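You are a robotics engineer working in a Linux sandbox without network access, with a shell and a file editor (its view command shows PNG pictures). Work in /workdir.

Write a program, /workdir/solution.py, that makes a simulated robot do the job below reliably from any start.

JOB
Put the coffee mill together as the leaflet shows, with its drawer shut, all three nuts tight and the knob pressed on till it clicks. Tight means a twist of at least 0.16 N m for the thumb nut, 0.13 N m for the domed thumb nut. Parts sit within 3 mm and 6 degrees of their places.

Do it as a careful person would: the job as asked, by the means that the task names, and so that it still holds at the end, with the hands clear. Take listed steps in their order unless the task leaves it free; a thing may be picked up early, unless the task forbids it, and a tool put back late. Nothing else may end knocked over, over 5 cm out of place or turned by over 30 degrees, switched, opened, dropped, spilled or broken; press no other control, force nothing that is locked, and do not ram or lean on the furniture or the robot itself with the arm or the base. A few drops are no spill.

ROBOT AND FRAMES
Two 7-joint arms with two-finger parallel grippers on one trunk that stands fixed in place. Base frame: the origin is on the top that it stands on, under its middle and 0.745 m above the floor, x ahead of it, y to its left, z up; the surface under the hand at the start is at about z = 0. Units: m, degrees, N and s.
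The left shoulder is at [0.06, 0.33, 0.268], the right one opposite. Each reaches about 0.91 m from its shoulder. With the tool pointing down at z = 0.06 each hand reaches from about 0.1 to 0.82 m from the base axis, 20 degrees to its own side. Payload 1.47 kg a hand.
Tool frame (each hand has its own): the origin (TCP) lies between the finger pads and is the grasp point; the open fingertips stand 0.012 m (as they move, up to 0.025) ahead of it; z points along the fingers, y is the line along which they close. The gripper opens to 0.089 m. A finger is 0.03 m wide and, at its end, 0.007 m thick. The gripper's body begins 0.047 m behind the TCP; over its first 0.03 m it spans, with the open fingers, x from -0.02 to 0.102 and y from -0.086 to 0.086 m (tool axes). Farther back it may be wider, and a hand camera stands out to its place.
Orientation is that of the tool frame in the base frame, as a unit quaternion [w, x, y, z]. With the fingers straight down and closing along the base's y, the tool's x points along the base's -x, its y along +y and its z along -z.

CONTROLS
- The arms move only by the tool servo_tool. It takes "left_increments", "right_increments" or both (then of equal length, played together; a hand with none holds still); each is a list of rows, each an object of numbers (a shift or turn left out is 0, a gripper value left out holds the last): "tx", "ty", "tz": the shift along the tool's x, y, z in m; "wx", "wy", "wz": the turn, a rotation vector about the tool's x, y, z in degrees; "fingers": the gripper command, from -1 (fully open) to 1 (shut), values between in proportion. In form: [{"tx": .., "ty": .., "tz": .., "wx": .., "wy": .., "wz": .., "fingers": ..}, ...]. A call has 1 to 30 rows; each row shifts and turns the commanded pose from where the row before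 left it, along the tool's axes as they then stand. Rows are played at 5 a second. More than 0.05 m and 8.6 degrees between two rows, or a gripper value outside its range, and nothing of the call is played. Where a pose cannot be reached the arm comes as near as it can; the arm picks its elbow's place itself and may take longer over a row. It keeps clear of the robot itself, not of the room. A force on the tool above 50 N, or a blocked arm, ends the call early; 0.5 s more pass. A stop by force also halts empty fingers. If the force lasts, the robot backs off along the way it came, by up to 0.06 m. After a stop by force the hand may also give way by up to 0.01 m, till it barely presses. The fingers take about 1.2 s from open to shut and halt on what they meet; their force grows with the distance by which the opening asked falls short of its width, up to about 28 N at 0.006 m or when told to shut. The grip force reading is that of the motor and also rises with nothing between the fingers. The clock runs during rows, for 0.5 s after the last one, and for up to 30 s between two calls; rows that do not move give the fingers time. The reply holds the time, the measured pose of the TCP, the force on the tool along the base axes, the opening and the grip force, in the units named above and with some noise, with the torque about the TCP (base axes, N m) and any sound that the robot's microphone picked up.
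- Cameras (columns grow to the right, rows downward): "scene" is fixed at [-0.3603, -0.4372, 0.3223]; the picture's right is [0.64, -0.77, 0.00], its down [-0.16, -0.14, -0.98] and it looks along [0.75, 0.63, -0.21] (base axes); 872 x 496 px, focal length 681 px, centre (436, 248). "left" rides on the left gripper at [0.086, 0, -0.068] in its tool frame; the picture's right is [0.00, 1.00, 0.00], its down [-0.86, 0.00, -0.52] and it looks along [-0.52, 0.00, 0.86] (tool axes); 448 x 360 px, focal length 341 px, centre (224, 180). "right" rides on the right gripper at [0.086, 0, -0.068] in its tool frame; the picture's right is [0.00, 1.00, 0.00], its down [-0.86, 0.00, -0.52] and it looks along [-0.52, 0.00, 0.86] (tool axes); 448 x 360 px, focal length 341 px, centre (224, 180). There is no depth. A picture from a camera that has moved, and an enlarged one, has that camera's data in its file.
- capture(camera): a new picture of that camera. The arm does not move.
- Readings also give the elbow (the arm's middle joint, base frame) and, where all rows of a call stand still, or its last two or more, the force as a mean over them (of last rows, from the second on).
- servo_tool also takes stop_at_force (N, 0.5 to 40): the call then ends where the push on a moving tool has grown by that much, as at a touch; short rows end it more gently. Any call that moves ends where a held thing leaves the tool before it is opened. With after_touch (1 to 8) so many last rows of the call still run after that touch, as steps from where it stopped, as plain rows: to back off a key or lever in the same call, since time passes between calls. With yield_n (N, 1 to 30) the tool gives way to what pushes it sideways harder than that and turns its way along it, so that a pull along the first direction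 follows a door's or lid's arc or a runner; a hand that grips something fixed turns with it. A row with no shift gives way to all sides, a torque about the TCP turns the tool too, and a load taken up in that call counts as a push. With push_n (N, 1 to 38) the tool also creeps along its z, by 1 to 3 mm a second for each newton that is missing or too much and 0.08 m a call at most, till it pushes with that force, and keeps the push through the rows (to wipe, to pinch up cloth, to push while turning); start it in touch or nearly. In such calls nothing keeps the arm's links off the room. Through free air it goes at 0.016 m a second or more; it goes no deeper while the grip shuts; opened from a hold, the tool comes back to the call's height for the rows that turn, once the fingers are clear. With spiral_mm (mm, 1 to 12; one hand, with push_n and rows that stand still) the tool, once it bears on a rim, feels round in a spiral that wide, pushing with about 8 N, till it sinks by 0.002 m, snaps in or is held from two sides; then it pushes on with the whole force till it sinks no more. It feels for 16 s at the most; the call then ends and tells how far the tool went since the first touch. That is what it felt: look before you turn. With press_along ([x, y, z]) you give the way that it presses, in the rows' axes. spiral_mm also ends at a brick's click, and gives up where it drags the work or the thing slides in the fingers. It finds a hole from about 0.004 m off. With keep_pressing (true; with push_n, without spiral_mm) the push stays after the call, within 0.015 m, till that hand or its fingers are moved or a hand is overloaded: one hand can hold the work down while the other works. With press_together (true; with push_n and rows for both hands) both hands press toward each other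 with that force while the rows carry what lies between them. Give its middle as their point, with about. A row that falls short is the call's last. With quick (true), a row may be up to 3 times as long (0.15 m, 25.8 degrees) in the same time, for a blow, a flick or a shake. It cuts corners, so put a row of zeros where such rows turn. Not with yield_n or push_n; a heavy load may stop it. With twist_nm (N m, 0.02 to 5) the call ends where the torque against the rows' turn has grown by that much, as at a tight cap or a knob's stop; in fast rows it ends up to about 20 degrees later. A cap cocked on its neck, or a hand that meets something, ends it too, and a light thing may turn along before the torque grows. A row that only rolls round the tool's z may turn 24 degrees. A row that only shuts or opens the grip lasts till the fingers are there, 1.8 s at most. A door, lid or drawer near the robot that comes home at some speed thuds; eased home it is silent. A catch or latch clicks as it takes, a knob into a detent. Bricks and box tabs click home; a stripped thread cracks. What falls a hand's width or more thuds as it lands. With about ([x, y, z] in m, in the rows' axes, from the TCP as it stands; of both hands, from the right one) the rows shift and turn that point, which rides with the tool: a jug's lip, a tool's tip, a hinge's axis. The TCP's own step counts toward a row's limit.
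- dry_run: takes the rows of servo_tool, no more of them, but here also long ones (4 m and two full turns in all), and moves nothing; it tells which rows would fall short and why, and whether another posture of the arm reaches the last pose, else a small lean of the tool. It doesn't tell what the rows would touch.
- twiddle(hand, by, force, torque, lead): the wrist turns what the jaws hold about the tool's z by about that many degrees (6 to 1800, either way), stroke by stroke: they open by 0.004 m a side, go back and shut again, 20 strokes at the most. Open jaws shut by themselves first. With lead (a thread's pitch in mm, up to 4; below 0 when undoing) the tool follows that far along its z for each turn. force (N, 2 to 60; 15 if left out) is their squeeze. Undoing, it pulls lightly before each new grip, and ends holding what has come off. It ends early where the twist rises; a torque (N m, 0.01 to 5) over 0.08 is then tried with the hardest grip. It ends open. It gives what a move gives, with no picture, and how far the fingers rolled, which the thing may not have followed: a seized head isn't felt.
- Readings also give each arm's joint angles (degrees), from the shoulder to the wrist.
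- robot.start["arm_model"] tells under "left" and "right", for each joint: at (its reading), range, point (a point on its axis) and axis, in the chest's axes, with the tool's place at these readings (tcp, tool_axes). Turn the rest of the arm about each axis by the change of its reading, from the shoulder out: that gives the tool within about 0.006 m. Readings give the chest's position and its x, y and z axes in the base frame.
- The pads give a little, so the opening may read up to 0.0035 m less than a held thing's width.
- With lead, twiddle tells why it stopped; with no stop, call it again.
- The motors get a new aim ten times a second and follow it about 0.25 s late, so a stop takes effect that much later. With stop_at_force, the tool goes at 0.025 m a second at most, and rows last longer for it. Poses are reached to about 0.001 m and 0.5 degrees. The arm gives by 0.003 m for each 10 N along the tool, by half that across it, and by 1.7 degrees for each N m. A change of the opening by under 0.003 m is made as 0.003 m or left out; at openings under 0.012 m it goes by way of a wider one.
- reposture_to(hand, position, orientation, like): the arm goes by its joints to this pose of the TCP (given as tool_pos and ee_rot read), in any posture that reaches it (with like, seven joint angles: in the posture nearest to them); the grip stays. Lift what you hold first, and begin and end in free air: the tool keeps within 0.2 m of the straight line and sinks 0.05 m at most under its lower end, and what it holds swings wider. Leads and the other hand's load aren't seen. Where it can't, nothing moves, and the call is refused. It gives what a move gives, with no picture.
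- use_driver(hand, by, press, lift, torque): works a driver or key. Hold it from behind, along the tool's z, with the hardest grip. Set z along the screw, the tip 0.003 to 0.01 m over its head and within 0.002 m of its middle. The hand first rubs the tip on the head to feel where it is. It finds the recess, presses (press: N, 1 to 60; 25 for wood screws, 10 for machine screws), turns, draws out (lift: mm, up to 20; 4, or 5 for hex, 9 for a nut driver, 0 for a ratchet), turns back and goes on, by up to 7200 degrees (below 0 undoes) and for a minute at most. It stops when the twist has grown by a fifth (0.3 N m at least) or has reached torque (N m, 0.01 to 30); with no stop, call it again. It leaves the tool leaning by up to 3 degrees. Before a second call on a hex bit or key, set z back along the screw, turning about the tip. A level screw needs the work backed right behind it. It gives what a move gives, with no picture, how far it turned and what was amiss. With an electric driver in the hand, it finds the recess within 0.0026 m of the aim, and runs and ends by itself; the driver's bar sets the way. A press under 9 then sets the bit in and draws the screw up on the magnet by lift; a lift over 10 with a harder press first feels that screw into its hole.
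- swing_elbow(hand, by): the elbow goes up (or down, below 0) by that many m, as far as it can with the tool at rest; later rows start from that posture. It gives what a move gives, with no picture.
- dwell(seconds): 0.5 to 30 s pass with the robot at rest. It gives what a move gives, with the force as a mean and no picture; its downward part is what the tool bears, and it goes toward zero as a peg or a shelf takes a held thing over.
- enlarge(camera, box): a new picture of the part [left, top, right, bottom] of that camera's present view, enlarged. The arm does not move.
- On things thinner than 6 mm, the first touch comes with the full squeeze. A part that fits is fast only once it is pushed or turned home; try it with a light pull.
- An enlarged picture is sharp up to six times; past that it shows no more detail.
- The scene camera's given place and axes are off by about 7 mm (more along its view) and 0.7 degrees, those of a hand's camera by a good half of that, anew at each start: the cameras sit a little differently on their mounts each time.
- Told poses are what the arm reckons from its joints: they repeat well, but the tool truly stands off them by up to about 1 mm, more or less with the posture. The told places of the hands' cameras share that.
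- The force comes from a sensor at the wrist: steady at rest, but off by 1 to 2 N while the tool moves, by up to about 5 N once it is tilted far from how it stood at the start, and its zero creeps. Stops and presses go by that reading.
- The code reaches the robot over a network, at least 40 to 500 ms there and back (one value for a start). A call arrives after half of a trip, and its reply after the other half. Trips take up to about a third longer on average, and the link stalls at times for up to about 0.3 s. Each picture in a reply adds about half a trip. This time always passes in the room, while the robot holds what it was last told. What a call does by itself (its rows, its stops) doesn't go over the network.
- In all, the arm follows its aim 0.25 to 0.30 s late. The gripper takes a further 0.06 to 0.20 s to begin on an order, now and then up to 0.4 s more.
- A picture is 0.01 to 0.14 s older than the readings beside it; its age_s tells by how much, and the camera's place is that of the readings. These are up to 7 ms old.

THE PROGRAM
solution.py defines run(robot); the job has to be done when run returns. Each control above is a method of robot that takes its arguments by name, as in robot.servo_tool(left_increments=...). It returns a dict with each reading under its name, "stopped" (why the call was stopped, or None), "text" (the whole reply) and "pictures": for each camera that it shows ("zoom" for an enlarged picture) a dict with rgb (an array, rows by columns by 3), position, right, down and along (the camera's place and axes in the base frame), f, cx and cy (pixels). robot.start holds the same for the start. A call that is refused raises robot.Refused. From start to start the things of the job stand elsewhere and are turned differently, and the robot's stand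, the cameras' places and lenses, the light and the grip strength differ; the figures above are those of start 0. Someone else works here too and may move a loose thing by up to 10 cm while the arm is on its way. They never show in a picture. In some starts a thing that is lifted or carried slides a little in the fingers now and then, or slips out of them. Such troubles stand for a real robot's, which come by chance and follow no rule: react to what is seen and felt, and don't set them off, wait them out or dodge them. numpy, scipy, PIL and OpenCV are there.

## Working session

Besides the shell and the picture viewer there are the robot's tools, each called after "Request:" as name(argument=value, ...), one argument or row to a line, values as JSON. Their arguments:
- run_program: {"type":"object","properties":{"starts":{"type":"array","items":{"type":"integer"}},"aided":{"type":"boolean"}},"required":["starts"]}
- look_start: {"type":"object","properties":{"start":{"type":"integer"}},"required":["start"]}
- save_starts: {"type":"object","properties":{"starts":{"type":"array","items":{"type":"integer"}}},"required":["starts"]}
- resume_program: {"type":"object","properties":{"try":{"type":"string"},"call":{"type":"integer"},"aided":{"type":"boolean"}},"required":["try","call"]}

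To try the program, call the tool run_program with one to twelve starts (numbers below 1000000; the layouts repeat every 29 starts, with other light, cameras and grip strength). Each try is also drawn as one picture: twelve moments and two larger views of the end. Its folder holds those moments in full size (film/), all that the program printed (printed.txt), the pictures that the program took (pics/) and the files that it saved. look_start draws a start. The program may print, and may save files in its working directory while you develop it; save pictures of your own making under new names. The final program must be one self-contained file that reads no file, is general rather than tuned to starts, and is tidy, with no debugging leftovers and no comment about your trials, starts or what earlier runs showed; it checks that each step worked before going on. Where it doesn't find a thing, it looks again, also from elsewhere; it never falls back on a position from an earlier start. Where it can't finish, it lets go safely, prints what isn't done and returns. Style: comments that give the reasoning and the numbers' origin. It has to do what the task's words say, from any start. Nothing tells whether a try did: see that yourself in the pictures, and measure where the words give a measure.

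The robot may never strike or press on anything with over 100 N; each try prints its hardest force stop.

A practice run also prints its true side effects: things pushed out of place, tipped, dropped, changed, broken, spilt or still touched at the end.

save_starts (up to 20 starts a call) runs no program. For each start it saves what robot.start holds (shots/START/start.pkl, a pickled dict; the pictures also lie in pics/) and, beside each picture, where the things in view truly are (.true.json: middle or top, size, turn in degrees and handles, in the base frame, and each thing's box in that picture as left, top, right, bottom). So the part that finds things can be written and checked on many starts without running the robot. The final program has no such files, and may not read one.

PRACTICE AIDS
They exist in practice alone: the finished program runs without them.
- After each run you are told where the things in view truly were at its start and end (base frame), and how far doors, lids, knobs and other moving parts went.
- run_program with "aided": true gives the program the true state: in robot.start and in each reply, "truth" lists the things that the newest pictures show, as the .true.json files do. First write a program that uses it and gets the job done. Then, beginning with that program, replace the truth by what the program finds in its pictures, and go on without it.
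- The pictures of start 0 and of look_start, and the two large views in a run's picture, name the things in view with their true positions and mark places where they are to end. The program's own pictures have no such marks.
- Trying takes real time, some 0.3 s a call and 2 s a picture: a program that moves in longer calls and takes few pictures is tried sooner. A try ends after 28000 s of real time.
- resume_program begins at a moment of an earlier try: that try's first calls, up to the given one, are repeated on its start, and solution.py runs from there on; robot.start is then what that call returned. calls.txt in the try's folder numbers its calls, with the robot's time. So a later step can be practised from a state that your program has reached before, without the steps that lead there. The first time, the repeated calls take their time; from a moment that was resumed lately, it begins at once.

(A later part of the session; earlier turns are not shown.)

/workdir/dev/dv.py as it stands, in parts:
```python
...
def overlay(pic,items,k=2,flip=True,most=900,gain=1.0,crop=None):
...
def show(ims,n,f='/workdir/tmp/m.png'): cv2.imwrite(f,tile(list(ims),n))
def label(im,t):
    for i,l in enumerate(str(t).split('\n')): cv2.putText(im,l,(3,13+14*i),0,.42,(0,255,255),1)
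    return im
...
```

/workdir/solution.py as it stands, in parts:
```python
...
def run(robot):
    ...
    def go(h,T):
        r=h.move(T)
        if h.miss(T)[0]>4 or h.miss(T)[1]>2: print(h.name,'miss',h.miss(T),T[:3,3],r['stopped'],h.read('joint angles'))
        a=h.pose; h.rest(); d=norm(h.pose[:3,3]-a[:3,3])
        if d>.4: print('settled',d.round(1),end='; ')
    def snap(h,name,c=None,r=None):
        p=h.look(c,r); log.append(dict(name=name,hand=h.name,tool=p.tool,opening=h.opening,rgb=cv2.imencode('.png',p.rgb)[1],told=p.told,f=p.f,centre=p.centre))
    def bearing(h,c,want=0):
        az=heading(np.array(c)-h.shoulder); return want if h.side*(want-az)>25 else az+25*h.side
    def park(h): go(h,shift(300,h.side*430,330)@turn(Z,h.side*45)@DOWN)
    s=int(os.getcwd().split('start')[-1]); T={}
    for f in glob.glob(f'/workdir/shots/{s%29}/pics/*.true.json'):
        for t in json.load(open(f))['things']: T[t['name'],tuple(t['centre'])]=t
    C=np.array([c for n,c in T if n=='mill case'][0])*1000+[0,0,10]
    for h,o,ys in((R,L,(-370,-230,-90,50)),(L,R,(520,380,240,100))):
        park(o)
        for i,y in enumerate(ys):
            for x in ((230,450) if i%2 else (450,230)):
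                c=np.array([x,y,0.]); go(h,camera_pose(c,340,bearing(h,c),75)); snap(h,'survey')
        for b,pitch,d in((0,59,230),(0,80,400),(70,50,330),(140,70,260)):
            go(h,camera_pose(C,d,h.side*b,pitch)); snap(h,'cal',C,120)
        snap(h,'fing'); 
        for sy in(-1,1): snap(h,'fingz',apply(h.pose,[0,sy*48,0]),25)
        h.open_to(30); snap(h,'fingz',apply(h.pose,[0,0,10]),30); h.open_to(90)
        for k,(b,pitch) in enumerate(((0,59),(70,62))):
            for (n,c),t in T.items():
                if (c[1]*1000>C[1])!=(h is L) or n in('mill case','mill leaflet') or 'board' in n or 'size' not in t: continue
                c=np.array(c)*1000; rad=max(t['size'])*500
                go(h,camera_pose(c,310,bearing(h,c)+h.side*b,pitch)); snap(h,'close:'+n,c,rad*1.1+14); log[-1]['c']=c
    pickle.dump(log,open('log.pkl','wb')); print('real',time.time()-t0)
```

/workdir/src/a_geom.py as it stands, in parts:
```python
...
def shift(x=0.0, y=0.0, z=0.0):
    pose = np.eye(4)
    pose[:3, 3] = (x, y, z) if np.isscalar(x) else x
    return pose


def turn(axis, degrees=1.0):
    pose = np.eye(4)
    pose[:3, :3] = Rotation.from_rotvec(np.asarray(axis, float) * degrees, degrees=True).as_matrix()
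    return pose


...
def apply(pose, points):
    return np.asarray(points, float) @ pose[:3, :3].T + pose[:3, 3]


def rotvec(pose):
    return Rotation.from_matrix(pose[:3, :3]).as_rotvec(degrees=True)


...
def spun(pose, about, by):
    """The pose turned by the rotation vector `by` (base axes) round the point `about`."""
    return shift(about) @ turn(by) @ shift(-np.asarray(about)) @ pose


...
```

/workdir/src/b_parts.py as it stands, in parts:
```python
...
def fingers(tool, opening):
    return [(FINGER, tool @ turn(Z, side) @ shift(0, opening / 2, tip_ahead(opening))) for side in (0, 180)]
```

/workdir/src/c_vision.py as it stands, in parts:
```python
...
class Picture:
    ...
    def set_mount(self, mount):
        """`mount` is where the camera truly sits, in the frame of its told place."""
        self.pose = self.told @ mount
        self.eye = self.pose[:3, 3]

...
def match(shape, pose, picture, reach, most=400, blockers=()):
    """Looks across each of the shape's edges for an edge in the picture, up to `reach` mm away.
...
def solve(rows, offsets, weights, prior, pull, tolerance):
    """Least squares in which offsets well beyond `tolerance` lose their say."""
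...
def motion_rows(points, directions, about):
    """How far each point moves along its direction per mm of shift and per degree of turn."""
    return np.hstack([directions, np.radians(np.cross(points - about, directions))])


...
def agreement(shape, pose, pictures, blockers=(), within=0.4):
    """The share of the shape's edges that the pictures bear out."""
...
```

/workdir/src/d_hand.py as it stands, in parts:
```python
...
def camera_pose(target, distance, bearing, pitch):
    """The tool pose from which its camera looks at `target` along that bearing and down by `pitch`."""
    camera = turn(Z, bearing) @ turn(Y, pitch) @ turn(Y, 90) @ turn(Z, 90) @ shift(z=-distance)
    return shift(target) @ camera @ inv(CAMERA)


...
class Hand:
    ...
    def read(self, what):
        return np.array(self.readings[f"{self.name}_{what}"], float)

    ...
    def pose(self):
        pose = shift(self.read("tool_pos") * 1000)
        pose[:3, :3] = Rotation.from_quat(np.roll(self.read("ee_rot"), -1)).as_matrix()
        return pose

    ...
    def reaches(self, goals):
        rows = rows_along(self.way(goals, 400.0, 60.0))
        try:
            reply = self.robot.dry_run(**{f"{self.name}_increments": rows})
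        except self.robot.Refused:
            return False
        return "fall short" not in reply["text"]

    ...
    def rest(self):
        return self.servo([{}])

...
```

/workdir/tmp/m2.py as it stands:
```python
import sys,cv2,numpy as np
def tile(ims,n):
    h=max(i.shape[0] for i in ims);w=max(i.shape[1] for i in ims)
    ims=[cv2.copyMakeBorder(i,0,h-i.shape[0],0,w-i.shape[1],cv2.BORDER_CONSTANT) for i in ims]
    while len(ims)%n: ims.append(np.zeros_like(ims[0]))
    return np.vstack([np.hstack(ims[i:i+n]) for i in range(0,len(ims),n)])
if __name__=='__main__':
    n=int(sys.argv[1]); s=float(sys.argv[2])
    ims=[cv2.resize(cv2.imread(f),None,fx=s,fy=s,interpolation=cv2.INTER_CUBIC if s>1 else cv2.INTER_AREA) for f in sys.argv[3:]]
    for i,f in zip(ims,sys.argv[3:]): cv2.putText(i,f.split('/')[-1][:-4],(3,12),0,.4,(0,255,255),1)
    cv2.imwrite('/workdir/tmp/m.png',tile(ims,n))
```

Request:
run_program(
  starts=[0,2],
)

```text
start 0: the program ran to its end; ended at 167 s after 166 calls; force stops 0; side effects: none; picture: runs/009_start0/film.png
truly, at the start (base frame, m): mill case middle [0.367, 0.184, 0.071], turned -86.0 degrees; grounds drawer middle [0.23, 0.475, 0.03], turned -90.0 degrees; burr spindle middle [0.438, 0.304, 0.015], turned 90.0 degrees; burr ring middle [0.242, 0.396, 0.024], turned -96.0 degrees; copper hopper middle [0.414, 0.484, 0.031], turned -173.0 degrees; bridge bar middle [0.33, -0.03, 0.022], turned -90.0 degrees; half lid middle [0.431, 0.031, 0.024], turned 70.0 degrees; half lid middle [0.181, 0.013, 0.024], turned 5.0 degrees; notched wheel middle [0.28, 0.065, 0.016], turned 70.0 degrees; mill crank middle [0.26, -0.15, 0.018], turned 91.0 degrees; thumb nut middle [0.2, 0.077, 0.017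], turned 135.0 degrees; thumb nut middle [0.273, -0.006, 0.017], turned -167.0 degrees; crank knob middle [0.203, -0.165, 0.015], turned -54.0 degrees; domed thumb nut middle [0.146, -0.049, 0.01], turned -166.0 degrees; crank board middle [0.3, -0.03, 0.009], turned -90.0 degrees; yellow t-shirt middle [0.393, -0.279, 0.032], its own corners (two of the hem, then the upper outer ends) [[0.314, -0.283, 0.001], [0.386, -0.275, 0.001], [0.442, -0.377, 0.001], [0.338, -0.202, 0.001]], the middle of its top edge [0.477, -0.301, 0.005], 20% lying open
truly, at the end (base frame, m): mill case middle [0.367, 0.184, 0.071], turned -86.0 degrees; grounds drawer middle [0.23, 0.475, 0.03], turned -90.0 degrees; burr spindle middle [0.438, 0.304, 0.015], turned 90.0 degrees; burr ring middle [0.242, 0.396, 0.024], turned -96.0 degrees; copper hopper middle [0.414, 0.484, 0.031], turned -173.0 degrees; bridge bar middle [0.33, -0.03, 0.022], turned -90.0 degrees; half lid middle [0.431, 0.031, 0.024], turned 70.0 degrees; half lid middle [0.181, 0.013, 0.024], turned 5.0 degrees; notched wheel middle [0.28, 0.065, 0.016], turned 70.0 degrees; mill crank middle [0.26, -0.15, 0.018], turned 91.0 degrees; thumb nut middle [0.2, 0.077, 0.017], turned 135.0 degrees; thumb nut middle [0.273, -0.006, 0.017], turned -167.0 degrees; crank knob middle [0.203, -0.165, 0.015], turned -54.0 degrees; domed thumb nut middle [0.146, -0.049, 0.01], turned -166.0 degrees; mill leaflet middle [0.58, 0.31, 0.133], turned -90.0 degrees; hopper board middle [0.3, 0.41, 0.013], turned -90.0 degrees
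settled 1.1; settled 0.4; settled 1.8; settled 1.3; right miss (np.float64(25.697640402851214), np.float64(3.312678104105368)) [353.05 184.   380.38] None [  48.2   48.4   21.7   25.5    0.   116.3 -115.7]
settled 0.5; right miss (np.float64(121.88602140288499), np.float64(67.02744553576711)) [327.06 293.73 279.67] None [  50.6   49.7   19.9   24.    -1.2  115.8 -108.6]
settled 0.4; settled 0.5; settled 0.5; settled 0.7; settled 1.3; settled 0.8; settled 0.5; settled 0.8; settled 0.7; settled 0.9; settled 0.8; settled 0.6; settled 0.5; settled 0.7; settled 0.7; settled 0.4; settled 0.6; settled 0.4; settled 0.5; settled 0.5; settled 0.6; settled 0.6; settled 1.0; settled 0.5; settled 0.4; settled 0.6; settled 0.8; settled 0.6; real 110.98628234863281

start 2: the program ran to its end; ended at 228 s after 166 calls; force stops 0; side effects: none; picture: runs/009_start2/film.png
truly, at the start (base frame, m): mill case middle [0.34, 0.09, 0.071], turned -90.0 degrees; grounds drawer middle [0.218, 0.422, 0.03], turned -170.0 degrees; burr spindle middle [0.257, 0.212, 0.066], turned 13.0 degrees; burr ring middle [0.282, 0.294, 0.024], turned 71.0 degrees; copper hopper middle [0.442, 0.392, 0.031], turned -77.0 degrees; bridge bar middle [0.38, -0.13, 0.022], turned -90.0 degrees; half lid middle [0.5, -0.041, 0.018], turned -93.0 degrees; half lid middle [0.521, -0.169, 0.018], turned -164.0 degrees; notched wheel middle [0.225, -0.084, 0.016], turned 146.0 degrees; mill crank middle [0.308, -0.163, 0.022], turned -90.0 degrees; thumb nut middle [0.357, -0.035, 0.017], turned 12.0 degrees; thumb nut middle [0.365, -0.281, 0.008], turned 168.0 degrees; crank knob middle [0.16, -0.22, 0.014], turned -142.0 degrees; domed thumb nut middle [0.184, -0.161, 0.01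], turned 44.0 degrees; crank board middle [0.35, -0.13, 0.009], turned -90.0 degrees; mill leaflet middle [0.63, 0.21, 0.133], turned -90.0 degrees
truly, at the end (base frame, m): mill case middle [0.34, 0.09, 0.071], turned -90.0 degrees; grounds drawer middle [0.218, 0.422, 0.03], turned -170.0 degrees; burr spindle middle [0.257, 0.212, 0.066], turned 13.0 degrees; burr ring middle [0.282, 0.294, 0.024], turned 71.0 degrees; copper hopper middle [0.442, 0.392, 0.031], turned -77.0 degrees; bridge bar middle [0.38, -0.13, 0.022], turned -90.0 degrees; half lid middle [0.5, -0.041, 0.018], turned -93.0 degrees; half lid middle [0.521, -0.169, 0.018], turned -164.0 degrees; notched wheel middle [0.225, -0.084, 0.016], turned 146.0 degrees; mill crank middle [0.308, -0.163, 0.022], turned -90.0 degrees; thumb nut middle [0.357, -0.035, 0.017], turned 12.0 degrees; thumb nut middle [0.365, -0.281, 0.008], turned 168.0 degrees; crank knob middle [0.16, -0.22, 0.014], turned -142.0 degrees; domed thumb nut middle [0.184, -0.161, 0.01], turned 44.0 degrees; hopper board middle [0.35, 0.31, 0.013], turned -90.0 degrees; mill leaflet middle [0.63, 0.21, 0.133], turned -90.0 degrees
settled 0.5; settled 1.3; settled 0.5; settled 1.3; settled 0.7; settled 0.5; settled 1.0; settled 0.5; settled 0.5; settled 0.5; settled 1.2; settled 0.5; settled 0.6; right miss (np.float64(64.62937529700116), np.float64(5.045148566091644)) [  86.04 -220.    211.35] None [  74.6  -85.4  -16.6  168.1  -16.4   96.7 -103.7]
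settled 1.0; settled 0.5; settled 1.3; settled 1.2; settled 0.7; settled 0.7; settled 0.9; settled 1.2; settled 0.6; settled 1.5; settled 0.5; settled 0.5; settled 0.8; settled 0.4; left miss (np.float64(55.41138951779789), np.float64(14.059989115274174)) [175.8  361.26 227.35] None [ -11.1  -78.4    8.6  164.9   10.2   92.3 -119.7]
settled 0.5; settled 0.5; settled 0.6; settled 0.6; settled 0.9; real 141.92286562919617
```

```bash
cd /workdir; ls runs
```

```text
003_start11
004_start11
005_start3
006_start1
007_start3
008_start3
009_start0
009_start2
```

```bash
cd /workdir; python3 - <<'E'
s=open('solution.py').read()
s=s.replace('''        a=h.pose; h.rest(); d=norm(h.pose[:3,3]-a[:3,3])
        if d>.4: print('settled',d.round(1),end='; ')
''','''        h.rest()
    def view(h,c,d,b,pitch):
        for dd,db,dp in((0,0,0),(0,25,0),(0,0,15),(-40,-25,-10),(0,50,10),(-60,0,20),(0,90,10),(0,130,0)):
            T=camera_pose(c,d+dd,b+h.side*db,pitch+dp)
            if h.reaches([T]): return go(h,T)
        print('no view',c,b)
''')
s=s.replace("go(h,camera_pose(c,340,bearing(h,c),75))","view(h,c,340,bearing(h,c),75)").replace("go(h,camera_pose(C,d,h.side*b,pitch))","view(h,C,d,h.side*b,pitch)").replace("go(h,camera_pose(c,310,bearing(h,c)+h.side*b,pitch))","view(h,c,310,bearing(h,c)+h.side*b,pitch)").replace("(0,80,400)","(0,70,370)")
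open('solution.py','w').write(s)
E
cp solution.py dev/collect1.py
```

```text
(no output)
```

Request:
run_program(
  starts=[1,9,14,19,23,25,26,27],
)

```text
start 1: the program ran to its end; ended at 173 s after 220 calls; force stops 0; side effects: none; picture: runs/010_start1/film.png
truly, at the start (base frame, m): mill case middle [0.29, 0.04, 0.071], turned -90.0 degrees; grounds drawer middle [0.235, 0.334, 0.03], turned 11.0 degrees; burr spindle middle [0.377, 0.16, 0.066], turned 42.0 degrees; burr ring middle [0.275, 0.222, 0.024], turned 46.0 degrees; copper hopper middle [0.389, 0.339, 0.031], turned -79.0 degrees; bridge bar middle [0.33, -0.18, 0.022], turned -90.0 degrees; half lid middle [0.401, -0.118, 0.024], turned -90.0 degrees; half lid middle [0.446, -0.222, 0.021], turned 141.0 degrees; notched wheel middle [0.283, -0.07, 0.016], turned 73.0 degrees; mill crank middle [0.258, -0.213, 0.022], turned -90.0 degrees; thumb nut middle [0.195, -0.09, 0.017], turned -90.0 degrees; thumb nut middle [0.157, -0.168, 0.011], turned 57.0 degrees; crank knob middle [0.183, -0.249, 0.024], turned 178.0 degrees; domed thumb nut middle [0.297, -0.299, 0.02], turned -25.0 degrees; crank board middle [0.3, -0.18, 0.009], turned -90.0 degrees; yellow t-shirt middle [0.393, -0.428, 0.032], its own corners (two of the hem, then the upper outer ends) [[0.314, -0.433, 0.001], [0.386, -0.425, 0.001], [0.442, -0.527, 0.001], [0.338, -0.352, 0.001]], the middle of its top edge [0.477, -0.451, 0.005], 20% lying open
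truly, at the end (base frame, m): mill case middle [0.29, 0.04, 0.071], turned -90.0 degrees; grounds drawer middle [0.235, 0.334, 0.03], turned 11.0 degrees; burr spindle middle [0.377, 0.16, 0.066], turned 42.0 degrees; burr ring middle [0.275, 0.222, 0.024], turned 46.0 degrees; copper hopper middle [0.389, 0.339, 0.031], turned -79.0 degrees; bridge bar middle [0.33, -0.18, 0.022], turned -90.0 degrees; half lid middle [0.401, -0.118, 0.024], turned -90.0 degrees; half lid middle [0.446, -0.222, 0.021], turned 141.0 degrees; notched wheel middle [0.283, -0.07, 0.016], turned 73.0 degrees; mill crank middle [0.258, -0.213, 0.022], turned -90.0 degrees; thumb nut middle [0.195, -0.09, 0.017], turned -90.0 degrees; thumb nut middle [0.157, -0.168, 0.011], turned 57.0 degrees; crank knob middle [0.183, -0.249, 0.024], turned 178.0 degrees; domed thumb nut middle [0.297, -0.299, 0.02], turned -25.0 degrees; hopper board middle [0.287, 0.26, 0.013], turned -93.0 degrees; mill leaflet middle [0.57, 0.117, 0.133], turned -86.0 degrees
real 129.350848197937

start 9: the program ran to its end; ended at 246 s after 218 calls; force stops 0; side effects: none; picture: runs/010_start9/film.png
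truly, at the start (base frame, m): mill case middle [0.34, 0.09, 0.071], turned -90.0 degrees; grounds drawer middle [0.269, 0.364, 0.03], turned 72.0 degrees; burr spindle middle [0.507, 0.244, 0.043], turned 102.0 degrees; burr ring middle [0.373, 0.223, 0.024], turned -137.0 degrees; copper hopper middle [0.445, 0.39, 0.031], turned -72.0 degrees; bridge bar middle [0.38, -0.13, 0.022], turned -90.0 degrees; half lid middle [0.464, -0.024, 0.024], turned 87.0 degrees; half lid middle [0.429, -0.254, 0.024], turned -179.0 degrees; notched wheel middle [0.308, -0.045, 0.016], turned -90.0 degrees; mill crank middle [0.329, -0.153, 0.022], turned -89.0 degrees; thumb nut middle [0.233, -0.09, 0.017], turned -47.0 degrees; thumb nut middle [0.205, -0.136, 0.009], turned 166.0 degrees; crank knob middle [0.196, -0.237, 0.014], turned -67.0 degrees; domed thumb nut middle [0.535, -0.196, 0.01], turned -65.0 degrees; mill leaflet middle [0.619, 0.109, 0.133], turned -91.0 degrees; hopper board middle [0.35, 0.31, 0.013], turned -90.0 degrees
truly, at the end (base frame, m): mill case middle [0.34, 0.09, 0.071], turned -90.0 degrees; grounds drawer middle [0.269, 0.364, 0.03], turned 72.0 degrees; burr spindle middle [0.507, 0.244, 0.043], turned 102.0 degrees; burr ring middle [0.373, 0.223, 0.024], turned -137.0 degrees; copper hopper middle [0.445, 0.39, 0.031], turned -72.0 degrees; bridge bar middle [0.38, -0.13, 0.022], turned -90.0 degrees; half lid middle [0.464, -0.024, 0.024], turned 87.0 degrees; half lid middle [0.429, -0.254, 0.024], turned -179.0 degrees; notched wheel middle [0.308, -0.045, 0.016], turned -90.0 degrees; mill crank middle [0.329, -0.153, 0.022], turned -89.0 degrees; thumb nut middle [0.233, -0.09, 0.017], turned -47.0 degrees; thumb nut middle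 [0.205, -0.136, 0.009], turned 166.0 degrees; crank knob middle [0.196, -0.237, 0.014], turned -67.0 degrees; domed thumb nut middle [0.535, -0.196, 0.01], turned -65.0 degrees; hopper board middle [0.35, 0.31, 0.013], turned -90.0 degrees; red-checked towel middle [0.47, 0.536, 0.026], its own corners [[0.455, 0.516, 0.001], [0.573, 0.499, 0.007], [0.446, 0.493, 0.049], [0.338, 0.504, 0.009]], 16% lying open
real 163.88917136192322

start 14: the program ran to its end; ended at 167 s after 218 calls; force stops 0; side effects: none; picture: runs/010_start14/film.png
truly, at the start (base frame, m): mill case middle [0.327, 0.098, 0.071], turned -91.0 degrees; grounds drawer middle [0.241, 0.384, 0.03], turned 42.0 degrees; burr spindle middle [0.425, 0.245, 0.069], turned -90.0 degrees; burr ring middle [0.344, 0.226, 0.024], turned -138.0 degrees; copper hopper middle [0.446, 0.403, 0.031], turned -4.0 degrees; bridge bar middle [0.38, -0.13, 0.022], turned -90.0 degrees; half lid middle [0.45, -0.068, 0.024], turned -90.0 degrees; half lid middle [0.45, -0.192, 0.024], turned -90.0 degrees; notched wheel middle [0.355, -0.026, 0.016], turned -100.0 degrees; mill crank middle [0.279, -0.111, 0.022], turned -113.0 degrees; thumb nut middle [0.296, -0.035, 0.017], turned -169.0 degrees; thumb nut middle [0.509, -0.119, 0.007], turned -122.0 degrees; crank knob middle [0.155, -0.226, 0.014], turned -14.0 degrees; domed thumb nut middle [0.193, -0.099, 0.011], turned 91.0 degrees; mill leaflet middle [0.614, 0.216, 0.133], turned -89.0 degrees; crank board middle [0.35, -0.13, 0.009], turned -90.0 degrees
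truly, at the end (base frame, m): mill case middle [0.327, 0.098, 0.071], turned -91.0 degrees; grounds drawer middle [0.241, 0.384, 0.03], turned 42.0 degrees; burr spindle middle [0.425, 0.245, 0.069], turned -90.0 degrees; burr ring middle [0.344, 0.226, 0.024], turned -138.0 degrees; copper hopper middle [0.446, 0.403, 0.031], turned -4.0 degrees; bridge bar middle [0.38, -0.13, 0.022], turned -90.0 degrees; half lid middle [0.45, -0.068, 0.024], turned -90.0 degrees; half lid middle [0.45, -0.192, 0.024], turned -90.0 degrees; notched wheel middle [0.355, -0.026, 0.016], turned -100.0 degrees; mill crank middle [0.279, -0.111, 0.022], turned -113.0 degrees; thumb nut middle [0.296, -0.035, 0.017], turned -169.0 degrees; thumb nut middle [0.509, -0.119, 0.007], turned -122.0 degrees; crank knob middle [0.155, -0.226, 0.014], turned -14.0 degrees; domed thumb nut middle [0.193, -0.099, 0.011], turned 91.0 degrees; mill leaflet middle [0.614, 0.216, 0.133], turned -89.0 degrees; hopper board middle [0.35, 0.31, 0.013], turned -90.0 degrees
real 121.81659865379333

start 19: the program ran to its end; ended at 199 s after 218 calls; force stops 0; side effects: none; picture: runs/010_start19/film.png
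truly, at the start (base frame, m): mill case middle [0.332, 0.085, 0.071], turned -92.0 degrees; grounds drawer middle [0.296, 0.39, 0.03], turned 0.0 degrees; burr spindle middle [0.535, 0.22, 0.041], turned -55.0 degrees; burr ring middle [0.326, 0.281, 0.024], turned 105.0 degrees; copper hopper middle [0.45, 0.345, 0.031], turned 74.0 degrees; bridge bar middle [0.38, -0.13, 0.022], turned -90.0 degrees; half lid middle [0.45, -0.068, 0.024], turned -90.0 degrees; half lid middle [0.524, -0.101, 0.014], turned 122.0 degrees; notched wheel middle [0.308, -0.045, 0.016], turned -90.0 degrees; mill crank middle [0.429, -0.194, 0.022], turned 81.0 degrees; thumb nut middle [0.245, -0.04, 0.017], turned -90.0 degrees; thumb nut middle [0.222, -0.09, 0.017], turned -16.0 degrees; crank knob middle [0.23, -0.313, 0.014], turned -173.0 degrees; domed thumb nut middle [0.308, -0.17, 0.02], turned -134.0 degrees; hopper board middle [0.35, 0.31, 0.013], turned -90.0 degrees; mill leaflet middle [0.631, 0.236, 0.133], turned -91.0 degrees
truly, at the end (base frame, m): mill case middle [0.332, 0.085, 0.071], turned -92.0 degrees; grounds drawer middle [0.296, 0.39, 0.03], turned 0.0 degrees; burr spindle middle [0.535, 0.22, 0.041], turned -55.0 degrees; burr ring middle [0.326, 0.281, 0.024], turned 105.0 degrees; copper hopper middle [0.45, 0.345, 0.031], turned 74.0 degrees; bridge bar middle [0.38, -0.13, 0.022], turned -90.0 degrees; half lid middle [0.45, -0.068, 0.024], turned -90.0 degrees; half lid middle [0.524, -0.101, 0.014], turned 122.0 degrees; notched wheel middle [0.308, -0.045, 0.016], turned -90.0 degrees; mill crank middle [0.429, -0.194, 0.022], turned 81.0 degrees; thumb nut middle [0.245, -0.04, 0.017], turned -90.0 degrees; thumb nut middle [0.222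, -0.09, 0.017], turned -16.0 degrees; crank knob middle [0.23, -0.313, 0.014], turned -173.0 degrees; domed thumb nut middle [0.308, -0.17, 0.02], turned -134.0 degrees; mill leaflet middle [0.631, 0.236, 0.133], turned -91.0 degrees; hopper board middle [0.35, 0.31, 0.013], turned -90.0 degrees
real 138.43489003181458

start 23: the program ran to its end; ended at 179 s after 208 calls; force stops 0; side effects: none; picture: runs/010_start23/film.png
truly, at the start (base frame, m): mill case middle [0.34, 0.09, 0.071], turned -90.0 degrees; grounds drawer middle [0.263, 0.383, 0.03], turned -104.0 degrees; burr spindle middle [0.491, 0.212, 0.056], turned 18.0 degrees; burr ring middle [0.356, 0.214, 0.024], turned 75.0 degrees; copper hopper middle [0.441, 0.34, 0.031], turned 118.0 degrees; bridge bar middle [0.38, -0.13, 0.022], turned -90.0 degrees; half lid middle [0.466, -0.029, 0.024], turned -79.0 degrees; half lid middle [0.356, -0.238, 0.024], turned -174.0 degrees; notched wheel middle [0.209, -0.083, 0.013], turned 1.0 degrees; mill crank middle [0.536, -0.146, 0.012], turned -45.0 degrees; thumb nut middle [0.245, -0.04, 0.017], turned -90.0 degrees; thumb nut middle [0.454, -0.181, 0.017], turned -142.0 degrees; domed thumb nut middle [0.523, -0.257, 0.01], turned -47.0 degrees; crank board middle [0.35, -0.13, 0.009], turned -90.0 degrees; hopper board middle [0.35, 0.31, 0.013], turned -90.0 degrees; mill leaflet middle [0.63, 0.21, 0.133], turned -90.0 degrees
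truly, at the end (base frame, m): mill case middle [0.34, 0.09, 0.071], turned -90.0 degrees; grounds drawer middle [0.263, 0.383, 0.03], turned -104.0 degrees; burr spindle middle [0.491, 0.212, 0.056], turned 18.0 degrees; burr ring middle [0.356, 0.214, 0.024], turned 75.0 degrees; copper hopper middle [0.441, 0.34, 0.031], turned 118.0 degrees; bridge bar middle [0.38, -0.13, 0.022], turned -90.0 degrees; half lid middle [0.466, -0.029, 0.024], turned -79.0 degrees; half lid middle [0.356, -0.238, 0.024], turned -174.0 degrees; notched wheel middle [0.209, -0.083, 0.013], turned 1.0 degrees; mill crank middle [0.536, -0.146, 0.012], turned -45.0 degrees; thumb nut middle [0.245, -0.04, 0.017], turned -90.0 degrees; thumb nut middle [0.454, -0.181, 0.017], turned -142.0 degrees; crank knob middle [0.172, -0.166, 0.014], turned 74.0 degrees; domed thumb nut middle [0.523, -0.257, 0.01], turned -47.0 degrees; mill leaflet middle [0.63, 0.21, 0.133], turned -90.0 degrees; hopper board middle [0.35, 0.31, 0.013], turned -90.0 degrees
real 124.90388631820679

start 25: the program ran to its end; ended at 201 s after 216 calls; force stops 0; side effects: none; picture: runs/010_start25/film.png
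truly, at the start (base frame, m): mill case middle [0.34, 0.09, 0.071], turned -90.0 degrees; grounds drawer middle [0.253, 0.386, 0.03], turned 154.0 degrees; burr spindle middle [0.47, 0.214, 0.066], turned 121.0 degrees; burr ring middle [0.331, 0.228, 0.024], turned 102.0 degrees; copper hopper middle [0.448, 0.315, 0.031], turned -153.0 degrees; bridge bar middle [0.38, -0.13, 0.022], turned -90.0 degrees; half lid middle [0.497, -0.063, 0.02], turned 84.0 degrees; half lid middle [0.538, -0.197, 0.014], turned -73.0 degrees; notched wheel middle [0.31, -0.072, 0.016], turned -134.0 degrees; mill crank middle [0.307, -0.212, 0.022], turned 88.0 degrees; thumb nut middle [0.398, -0.002, 0.012], turned -165.0 degrees; thumb nut middle [0.229, -0.096, 0.017], turned -99.0 degrees; crank knob middle [0.191, -0.168, 0.014], turned -111.0 degrees; domed thumb nut middle [0.318, -0.13, 0.02], turned 158.0 degrees; crank board middle [0.35, -0.13, 0.009], turned -90.0 degrees; yellow t-shirt middle [0.443, -0.378, 0.032], its own corners (two of the hem, then the upper outer ends) [[0.364, -0.383, 0.001], [0.436, -0.375, 0.001], [0.492, -0.477, 0.001], [0.388, -0.302, 0.001]], the middle of its top edge [0.527, -0.401, 0.005], 20% lying open
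truly, at the end (base frame, m): mill case middle [0.34, 0.09, 0.071], turned -90.0 degrees; grounds drawer middle [0.253, 0.386, 0.03], turned 154.0 degrees; burr spindle middle [0.47, 0.214, 0.066], turned 121.0 degrees; burr ring middle [0.331, 0.228, 0.024], turned 102.0 degrees; copper hopper middle [0.448, 0.315, 0.031], turned -153.0 degrees; bridge bar middle [0.38, -0.13, 0.022], turned -90.0 degrees; half lid middle [0.497, -0.063, 0.02], turned 84.0 degrees; half lid middle [0.538, -0.197, 0.014], turned -73.0 degrees; notched wheel middle [0.31, -0.072, 0.016], turned -134.0 degrees; mill crank middle [0.307, -0.212, 0.022], turned 88.0 degrees; thumb nut middle [0.398, -0.002, 0.012], turned -165.0 degrees; thumb nut middle [0.229, -0.096, 0.017], turned -99.0 degrees; domed thumb nut middle [0.318, -0.13, 0.02], turned 158.0 degrees; mill leaflet middle [0.625, 0.215, 0.133], turned -91.0 degrees; hopper board middle [0.35, 0.31, 0.013], turned -90.0 degrees; yellow t-shirt middle [0.443, -0.378, 0.032], its own corners (two of the hem, then the upper outer ends) [[0.364, -0.383, 0.001], [0.436, -0.375, 0.001], [0.492, -0.477, 0.001], [0.388, -0.302, 0.001]], the middle of its top edge [0.527, -0.401, 0.005], 20% lying open
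real 143.8931529521942

start 26: the program ran to its end; ended at 162 s after 216 calls; force stops 0; side effects: none; picture: runs/010_start26/film.png
truly, at the start (base frame, m): mill case middle [0.318, 0.095, 0.071], turned -90.0 degrees; grounds drawer middle [0.257, 0.442, 0.027], turned 90.0 degrees; burr spindle middle [0.482, 0.173, 0.015], turned -146.0 degrees; burr ring middle [0.312, 0.219, 0.024], turned -169.0 degrees; copper hopper middle [0.474, 0.37, 0.031], turned -1.0 degrees; bridge bar middle [0.38, -0.13, 0.022], turned -90.0 degrees; half lid middle [0.458, -0.072, 0.024], turned -159.0 degrees; half lid middle [0.514, -0.216, 0.014], turned 86.0 degrees; notched wheel middle [0.329, -0.049, 0.016], turned -77.0 degrees; mill crank middle [0.308, -0.163, 0.022], turned -90.0 degrees; thumb nut middle [0.245, -0.04, 0.017], turned -90.0 degrees; thumb nut middle [0.307, -0.26, 0.009], turned -72.0 degrees; crank knob middle [0.223, -0.173, 0.024], turned -31.0 degrees; domed thumb nut middle [0.382, -0.238, 0.02], turned 146.0 degrees; crank board middle [0.35, -0.13, 0.009], turned -90.0 degrees; mill leaflet middle [0.63, 0.21, 0.133], turned -90.0 degrees
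truly, at the end (base frame, m): mill case middle [0.318, 0.095, 0.071], turned -90.0 degrees; grounds drawer middle [0.257, 0.442, 0.027], turned 90.0 degrees; burr spindle middle [0.482, 0.173, 0.015], turned -146.0 degrees; burr ring middle [0.312, 0.219, 0.024], turned -169.0 degrees; copper hopper middle [0.474, 0.37, 0.031], turned -1.0 degrees; bridge bar middle [0.38, -0.13, 0.022], turned -90.0 degrees; half lid middle [0.458, -0.072, 0.024], turned -159.0 degrees; half lid middle [0.514, -0.216, 0.014], turned 86.0 degrees; notched wheel middle [0.329, -0.049, 0.016], turned -77.0 degrees; mill crank middle [0.308, -0.163, 0.022], turned -90.0 degrees; thumb nut middle [0.245, -0.04, 0.017], turned -90.0 degrees; thumb nut middle [0.307, -0.26, 0.009], turned -72.0 degrees; crank knob middle [0.223, -0.173, 0.024], turned -31.0 degrees; domed thumb nut middle [0.382, -0.238, 0.02], turned 146.0 degrees; mill leaflet middle [0.63, 0.21, 0.133], turned -90.0 degrees; hopper board middle [0.35, 0.31, 0.013], turned -90.0 degrees
real 122.4092206954956

start 27: the program ran to its end; ended at 196 s after 209 calls; force stops 0; side effects: none; picture: runs/010_start27/film.png
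truly, at the start (base frame, m): mill case middle [0.295, 0.094, 0.071], turned 92.0 degrees; grounds drawer middle [0.221, 0.441, 0.028], turned 63.0 degrees; burr spindle middle [0.534, 0.233, 0.041], turned 124.0 degrees; burr ring middle [0.304, 0.276, 0.024], turned 67.0 degrees; copper hopper middle [0.452, 0.39, 0.031], turned -38.0 degrees; bridge bar middle [0.38, -0.13, 0.022], turned -90.0 degrees; half lid middle [0.475, -0.089, 0.024], turned -173.0 degrees; half lid middle [0.466, -0.171, 0.024], turned -143.0 degrees; notched wheel middle [0.322, -0.02, 0.016], turned -173.0 degrees; mill crank middle [0.31, -0.107, 0.022], turned -78.0 degrees; thumb nut middle [0.497, -0.251, 0.007], turned 15.0 degrees; crank knob middle [0.265, -0.191, 0.024], turned 102.0 degrees; domed thumb nut middle [0.377, -0.245, 0.02], turned 112.0 degrees; crank board middle [0.35, -0.13, 0.009], turned -90.0 degrees; hopper board middle [0.35, 0.31, 0.013], turned -90.0 degrees; yellow t-shirt middle [0.443, -0.379, 0.032], its own corners (two of the hem, then the upper outer ends) [[0.364, -0.383, 0.001], [0.436, -0.375, 0.001], [0.492, -0.477, 0.001], [0.388, -0.302, 0.001]], the middle of its top edge [0.527, -0.401, 0.005], 20% lying open
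truly, at the end (base frame, m): mill case middle [0.295, 0.094, 0.071], turned 92.0 degrees; grounds drawer middle [0.221, 0.441, 0.028], turned 63.0 degrees; burr spindle middle [0.534, 0.233, 0.041], turned 124.0 degrees; burr ring middle [0.304, 0.276, 0.024], turned 67.0 degrees; copper hopper middle [0.452, 0.39, 0.031], turned -38.0 degrees; bridge bar middle [0.38, -0.13, 0.022], turned -90.0 degrees; half lid middle [0.475, -0.089, 0.024], turned -173.0 degrees; half lid middle [0.466, -0.171, 0.024], turned -143.0 degrees; notched wheel middle [0.322, -0.02, 0.016], turned -173.0 degrees; mill crank middle [0.31, -0.107, 0.022], turned -78.0 degrees; thumb nut middle [0.246, 0.01, 0.013], turned -65.0 degrees; thumb nut middle [0.497, -0.251, 0.007], turned 15.0 degrees; crank knob middle [0.265, -0.191, 0.024], turned 102.0 degrees; domed thumb nut middle [0.377, -0.245, 0.02], turned 112.0 degrees; mill leaflet middle [0.63, 0.21, 0.133], turned -90.0 degrees; hopper board middle [0.35, 0.31, 0.013], turned -90.0 degrees
real 136.49285578727722
```

```bash
cd /workdir; python3 - <<'E'
s='''
def load(run,mounts=None):
    L=pickle.load(open(f'/workdir/runs/{run}/log.pkl','rb')); out=[]
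    for e in L:
        t=dict(rgb=cv2.imdecode(e['rgb'],1),f=e['f'],cx=e['centre'][0]+.5,cy=e['centre'][1]+.5,position=e['told'][:3,3]/1000,right=e['told'][:3,0],down=e['told'][:3,1],along=e['told'][:3,2])
        p=Picture(t,e['tool'],(mounts or {}).get(e['hand'],np.eye(4)),fingers(e['tool'],e['opening'])); p.name,p.key,p.opening,p.c=e['name'],e['hand'],e['opening'],e.get('c'); out.append(p)
    return out
def truth(s):
    T={}
    for f in glob.glob(f'/workdir/shots/{s%29}/pics/*.true.json'):
        for t in json.load(open(f))['things']: T[t['name'],tuple(t['centre'])]=t
    return list(T.values())
RUNS=sorted(d.split('/')[-2] for d in glob.glob('/workdir/runs/009*/log.pkl')+glob.glob('/workdir/runs/010*/log.pkl'))
'''
open('dev/dv.py','a').write(s)
import sys; sys.path.insert(0,'dev')
from dv import *
ims=[]
for r in RUNS:
    P=[p for p in load(r) if p.name=='survey']
    ims+=[label(P[i].rgb[::-1,::-1,::-1].copy(),r) for i in (2,11)]
show(ims,5)
E
```

```text
(no output)
```

View /workdir/tmp/m.png

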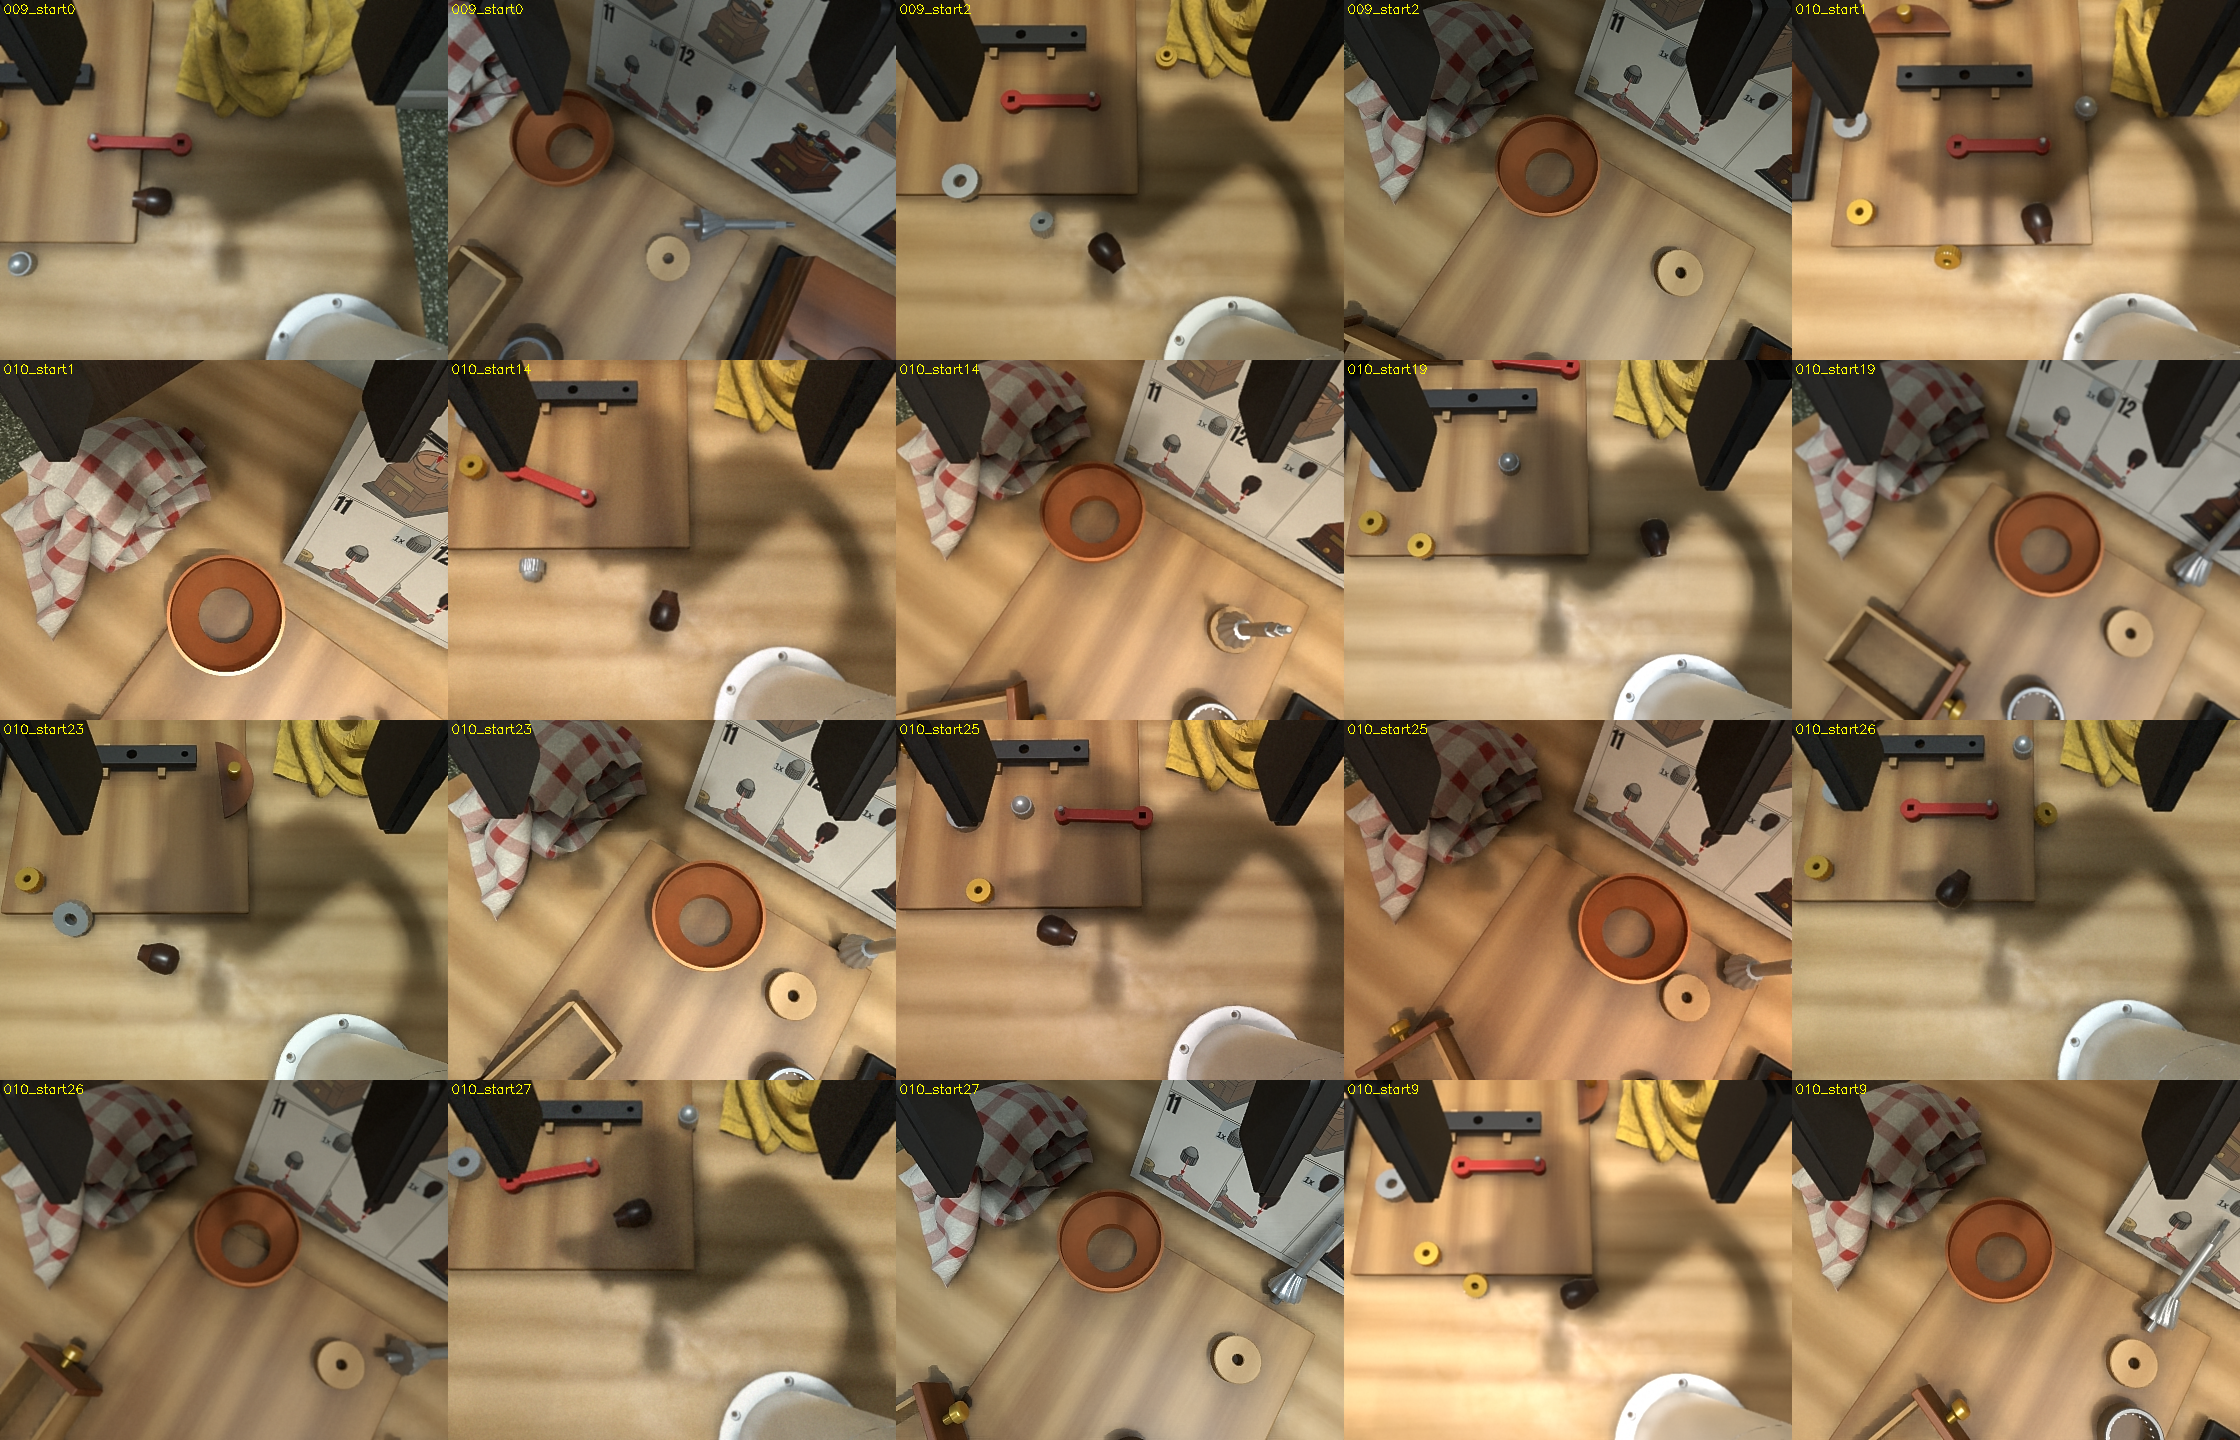

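```bash
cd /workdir
cat > tmp/cal2.py <<'E'
import sys; sys.path.insert(0,'/workdir/dev')
from dv import *
def calibrate(pics,pose,use=0):
    mount=np.eye(4); first=pose
    prior=np.diag(1/np.array([10,10,1,.2,.2,5,4,4,4,.5,.5,.5])**2)
    for reach in (6,4,3,2,1.5,1.2,1,.8):
        R,O,W=[],[],[]; mid=apply(pose,CASE.middle)
        for p in pics:
            p.set_mount(mount); A=p.pose[:3,:3]
            x,d,o,c=match(CASE,pose,p,reach,500)
            R.append(np.hstack([motion_rows(x,d,mid),-motion_rows((x-p.eye)@A,d@A,0)]));O.append(o);W.append(c)
        back=np.r_[apply(first,CASE.middle)-mid,rotvec(first@inv(pose)),-mount[:3,3],-rotvec(mount)]
        st=solve(*map(np.concatenate,(R,O)),np.concatenate(W)/(2*reach)**2,prior,prior@back,.4*reach)
        pose=shift(st[:3])@spun(pose,mid,st[3:6]); mount=mount@shift(st[6:9])@turn(st[9:])
    for p in pics: p.set_mount(mount)
    return pose,mount
if __name__=='__main__':
  MM={};ims=[]
  for r in RUNS:
    P=load(r); t=[t for t in truth(int(r.split('start')[1])) if t['name']=='mill case'][0]
    T=shift(t['centre'][0]*1000,t['centre'][1]*1000,0)@turn(Z,t['yaw']+90)@shift(8)
    MM[r]={}
    for h in('left','right'):
        pics=[p for p in P if p.key==h and p.name=='cal']
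        pose,m=calibrate(pics,T); MM[r][h]=m
        fp=[p for p in P if p.key==h and p.name=='fingz']; out=[]
        for p in fp: p.set_mount(m); bl=p.blockers; p.blockers=[]; p.bl=bl
        print(r[4:],h[0],(inv(T)@pose)[:3,3],'mount',m[:3,3],rotvec(m),round(agreement(CASE,pose,pics),2))
        if r in RUNS[1:3] and h=='right': ims+=[overlay(p,p.bl,1,gain=2.2,flip=False,most=1500) for p in fp]
  pickle.dump(MM,open('tmp/mounts.pkl','wb')); show(ims,3)
E
time python3 tmp/cal2.py
```

```text
start0 l [ 1.54  0.27 -0.25] mount [ 2.08  0.46 -3.03] [0.12 0.13 0.  ] 0.31
start0 r [2.53 0.72 0.13] mount [-1.5  -1.05  2.32] [-0.18 -0.    0.02] 0.77
start2 l [ 0.6  -0.61  0.05] mount [-1.34  0.64 -5.94] [ 0.09 -0.21  0.19] 0.77
start2 r [ 1.14 -0.92 -0.17] mount [-2.11  2.84  1.44] [-0.15  0.1   0.03] 0.76
start1 l [-0.45 -0.07  0.96] mount [ 1.23 -1.91  4.37] [-0.06  0.1  -0.12] 0.76
start1 r [ 0.16 -0.2   0.22] mount [-0.63  1.87  2.81] [0.06 0.11 0.3 ] 0.72
start14 l [ 0.21 -0.16 -0.21] mount [-1.88 -3.32 -5.23] [ 0.25 -0.03  0.07] 0.71
start14 r [ 0.27  0.13 -0.33] mount [-1.32 -1.18 -3.42] [ 0.07 -0.13  0.35] 0.72
start19 l [ 0.19  0.88 -0.2 ] mount [ 0.7  -1.31 -4.88] [ 0.32 -0.16 -0.16] 0.68
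start19 r [ 0.5   0.95 -0.32] mount [-3.49  4.76 -4.7 ] [-0.17  0.66  0.15] 0.76
start23 l [ 0.22 -0.3   0.56] mount [ 1.71 -2.18  4.75] [ 0.33 -0.28 -0.06] 0.76
start23 r [-0.11 -0.23 -0.39] mount [ 2.51 -0.02 -0.51] [-0.37  0.11  0.24] 0.77
start25 l [ 0.12 -0.51  0.25] mount [ 0.07 -0.21 -1.65] [-0.23  0.02 -0.08] 0.73
start25 r [ 0.49 -1.02  0.11] mount [ 1.97 -0.66 -2.21] [ 0.38  0.04 -0.01] 0.76
start26 l [0.85 0.47 0.23] mount [-0.46  3.69 -0.27] [-0.12  0.02  0.1 ] 0.7
start26 r [-0.19  2.16 -0.18] mount [-1.43 -1.5  -1.48] [ 0.09  0.04 -0.01] 0.32
start27 l [ 0.54  0.64 -0.33] mount [-3.21  0.51 -0.13] [-0.03  0.21  0.06] 0.78
start27 r [0.81 0.13 0.15] mount [ 0.77 -3.18  3.11] [-0.32 -0.06 -0.08] 0.68
start9 l [ 0.49 -0.48  0.51] mount [-1.86  2.1   4.42] [-0.43 -0.29  0.12] 0.77
start9 r [-0.45 -0.88 -0.89] mount [ 1.71  2.09 -8.33] [-0.29  0.16 -0.04] 0.71
real	0m4.611s
user	0m4.750s
sys	0m0.056s
```

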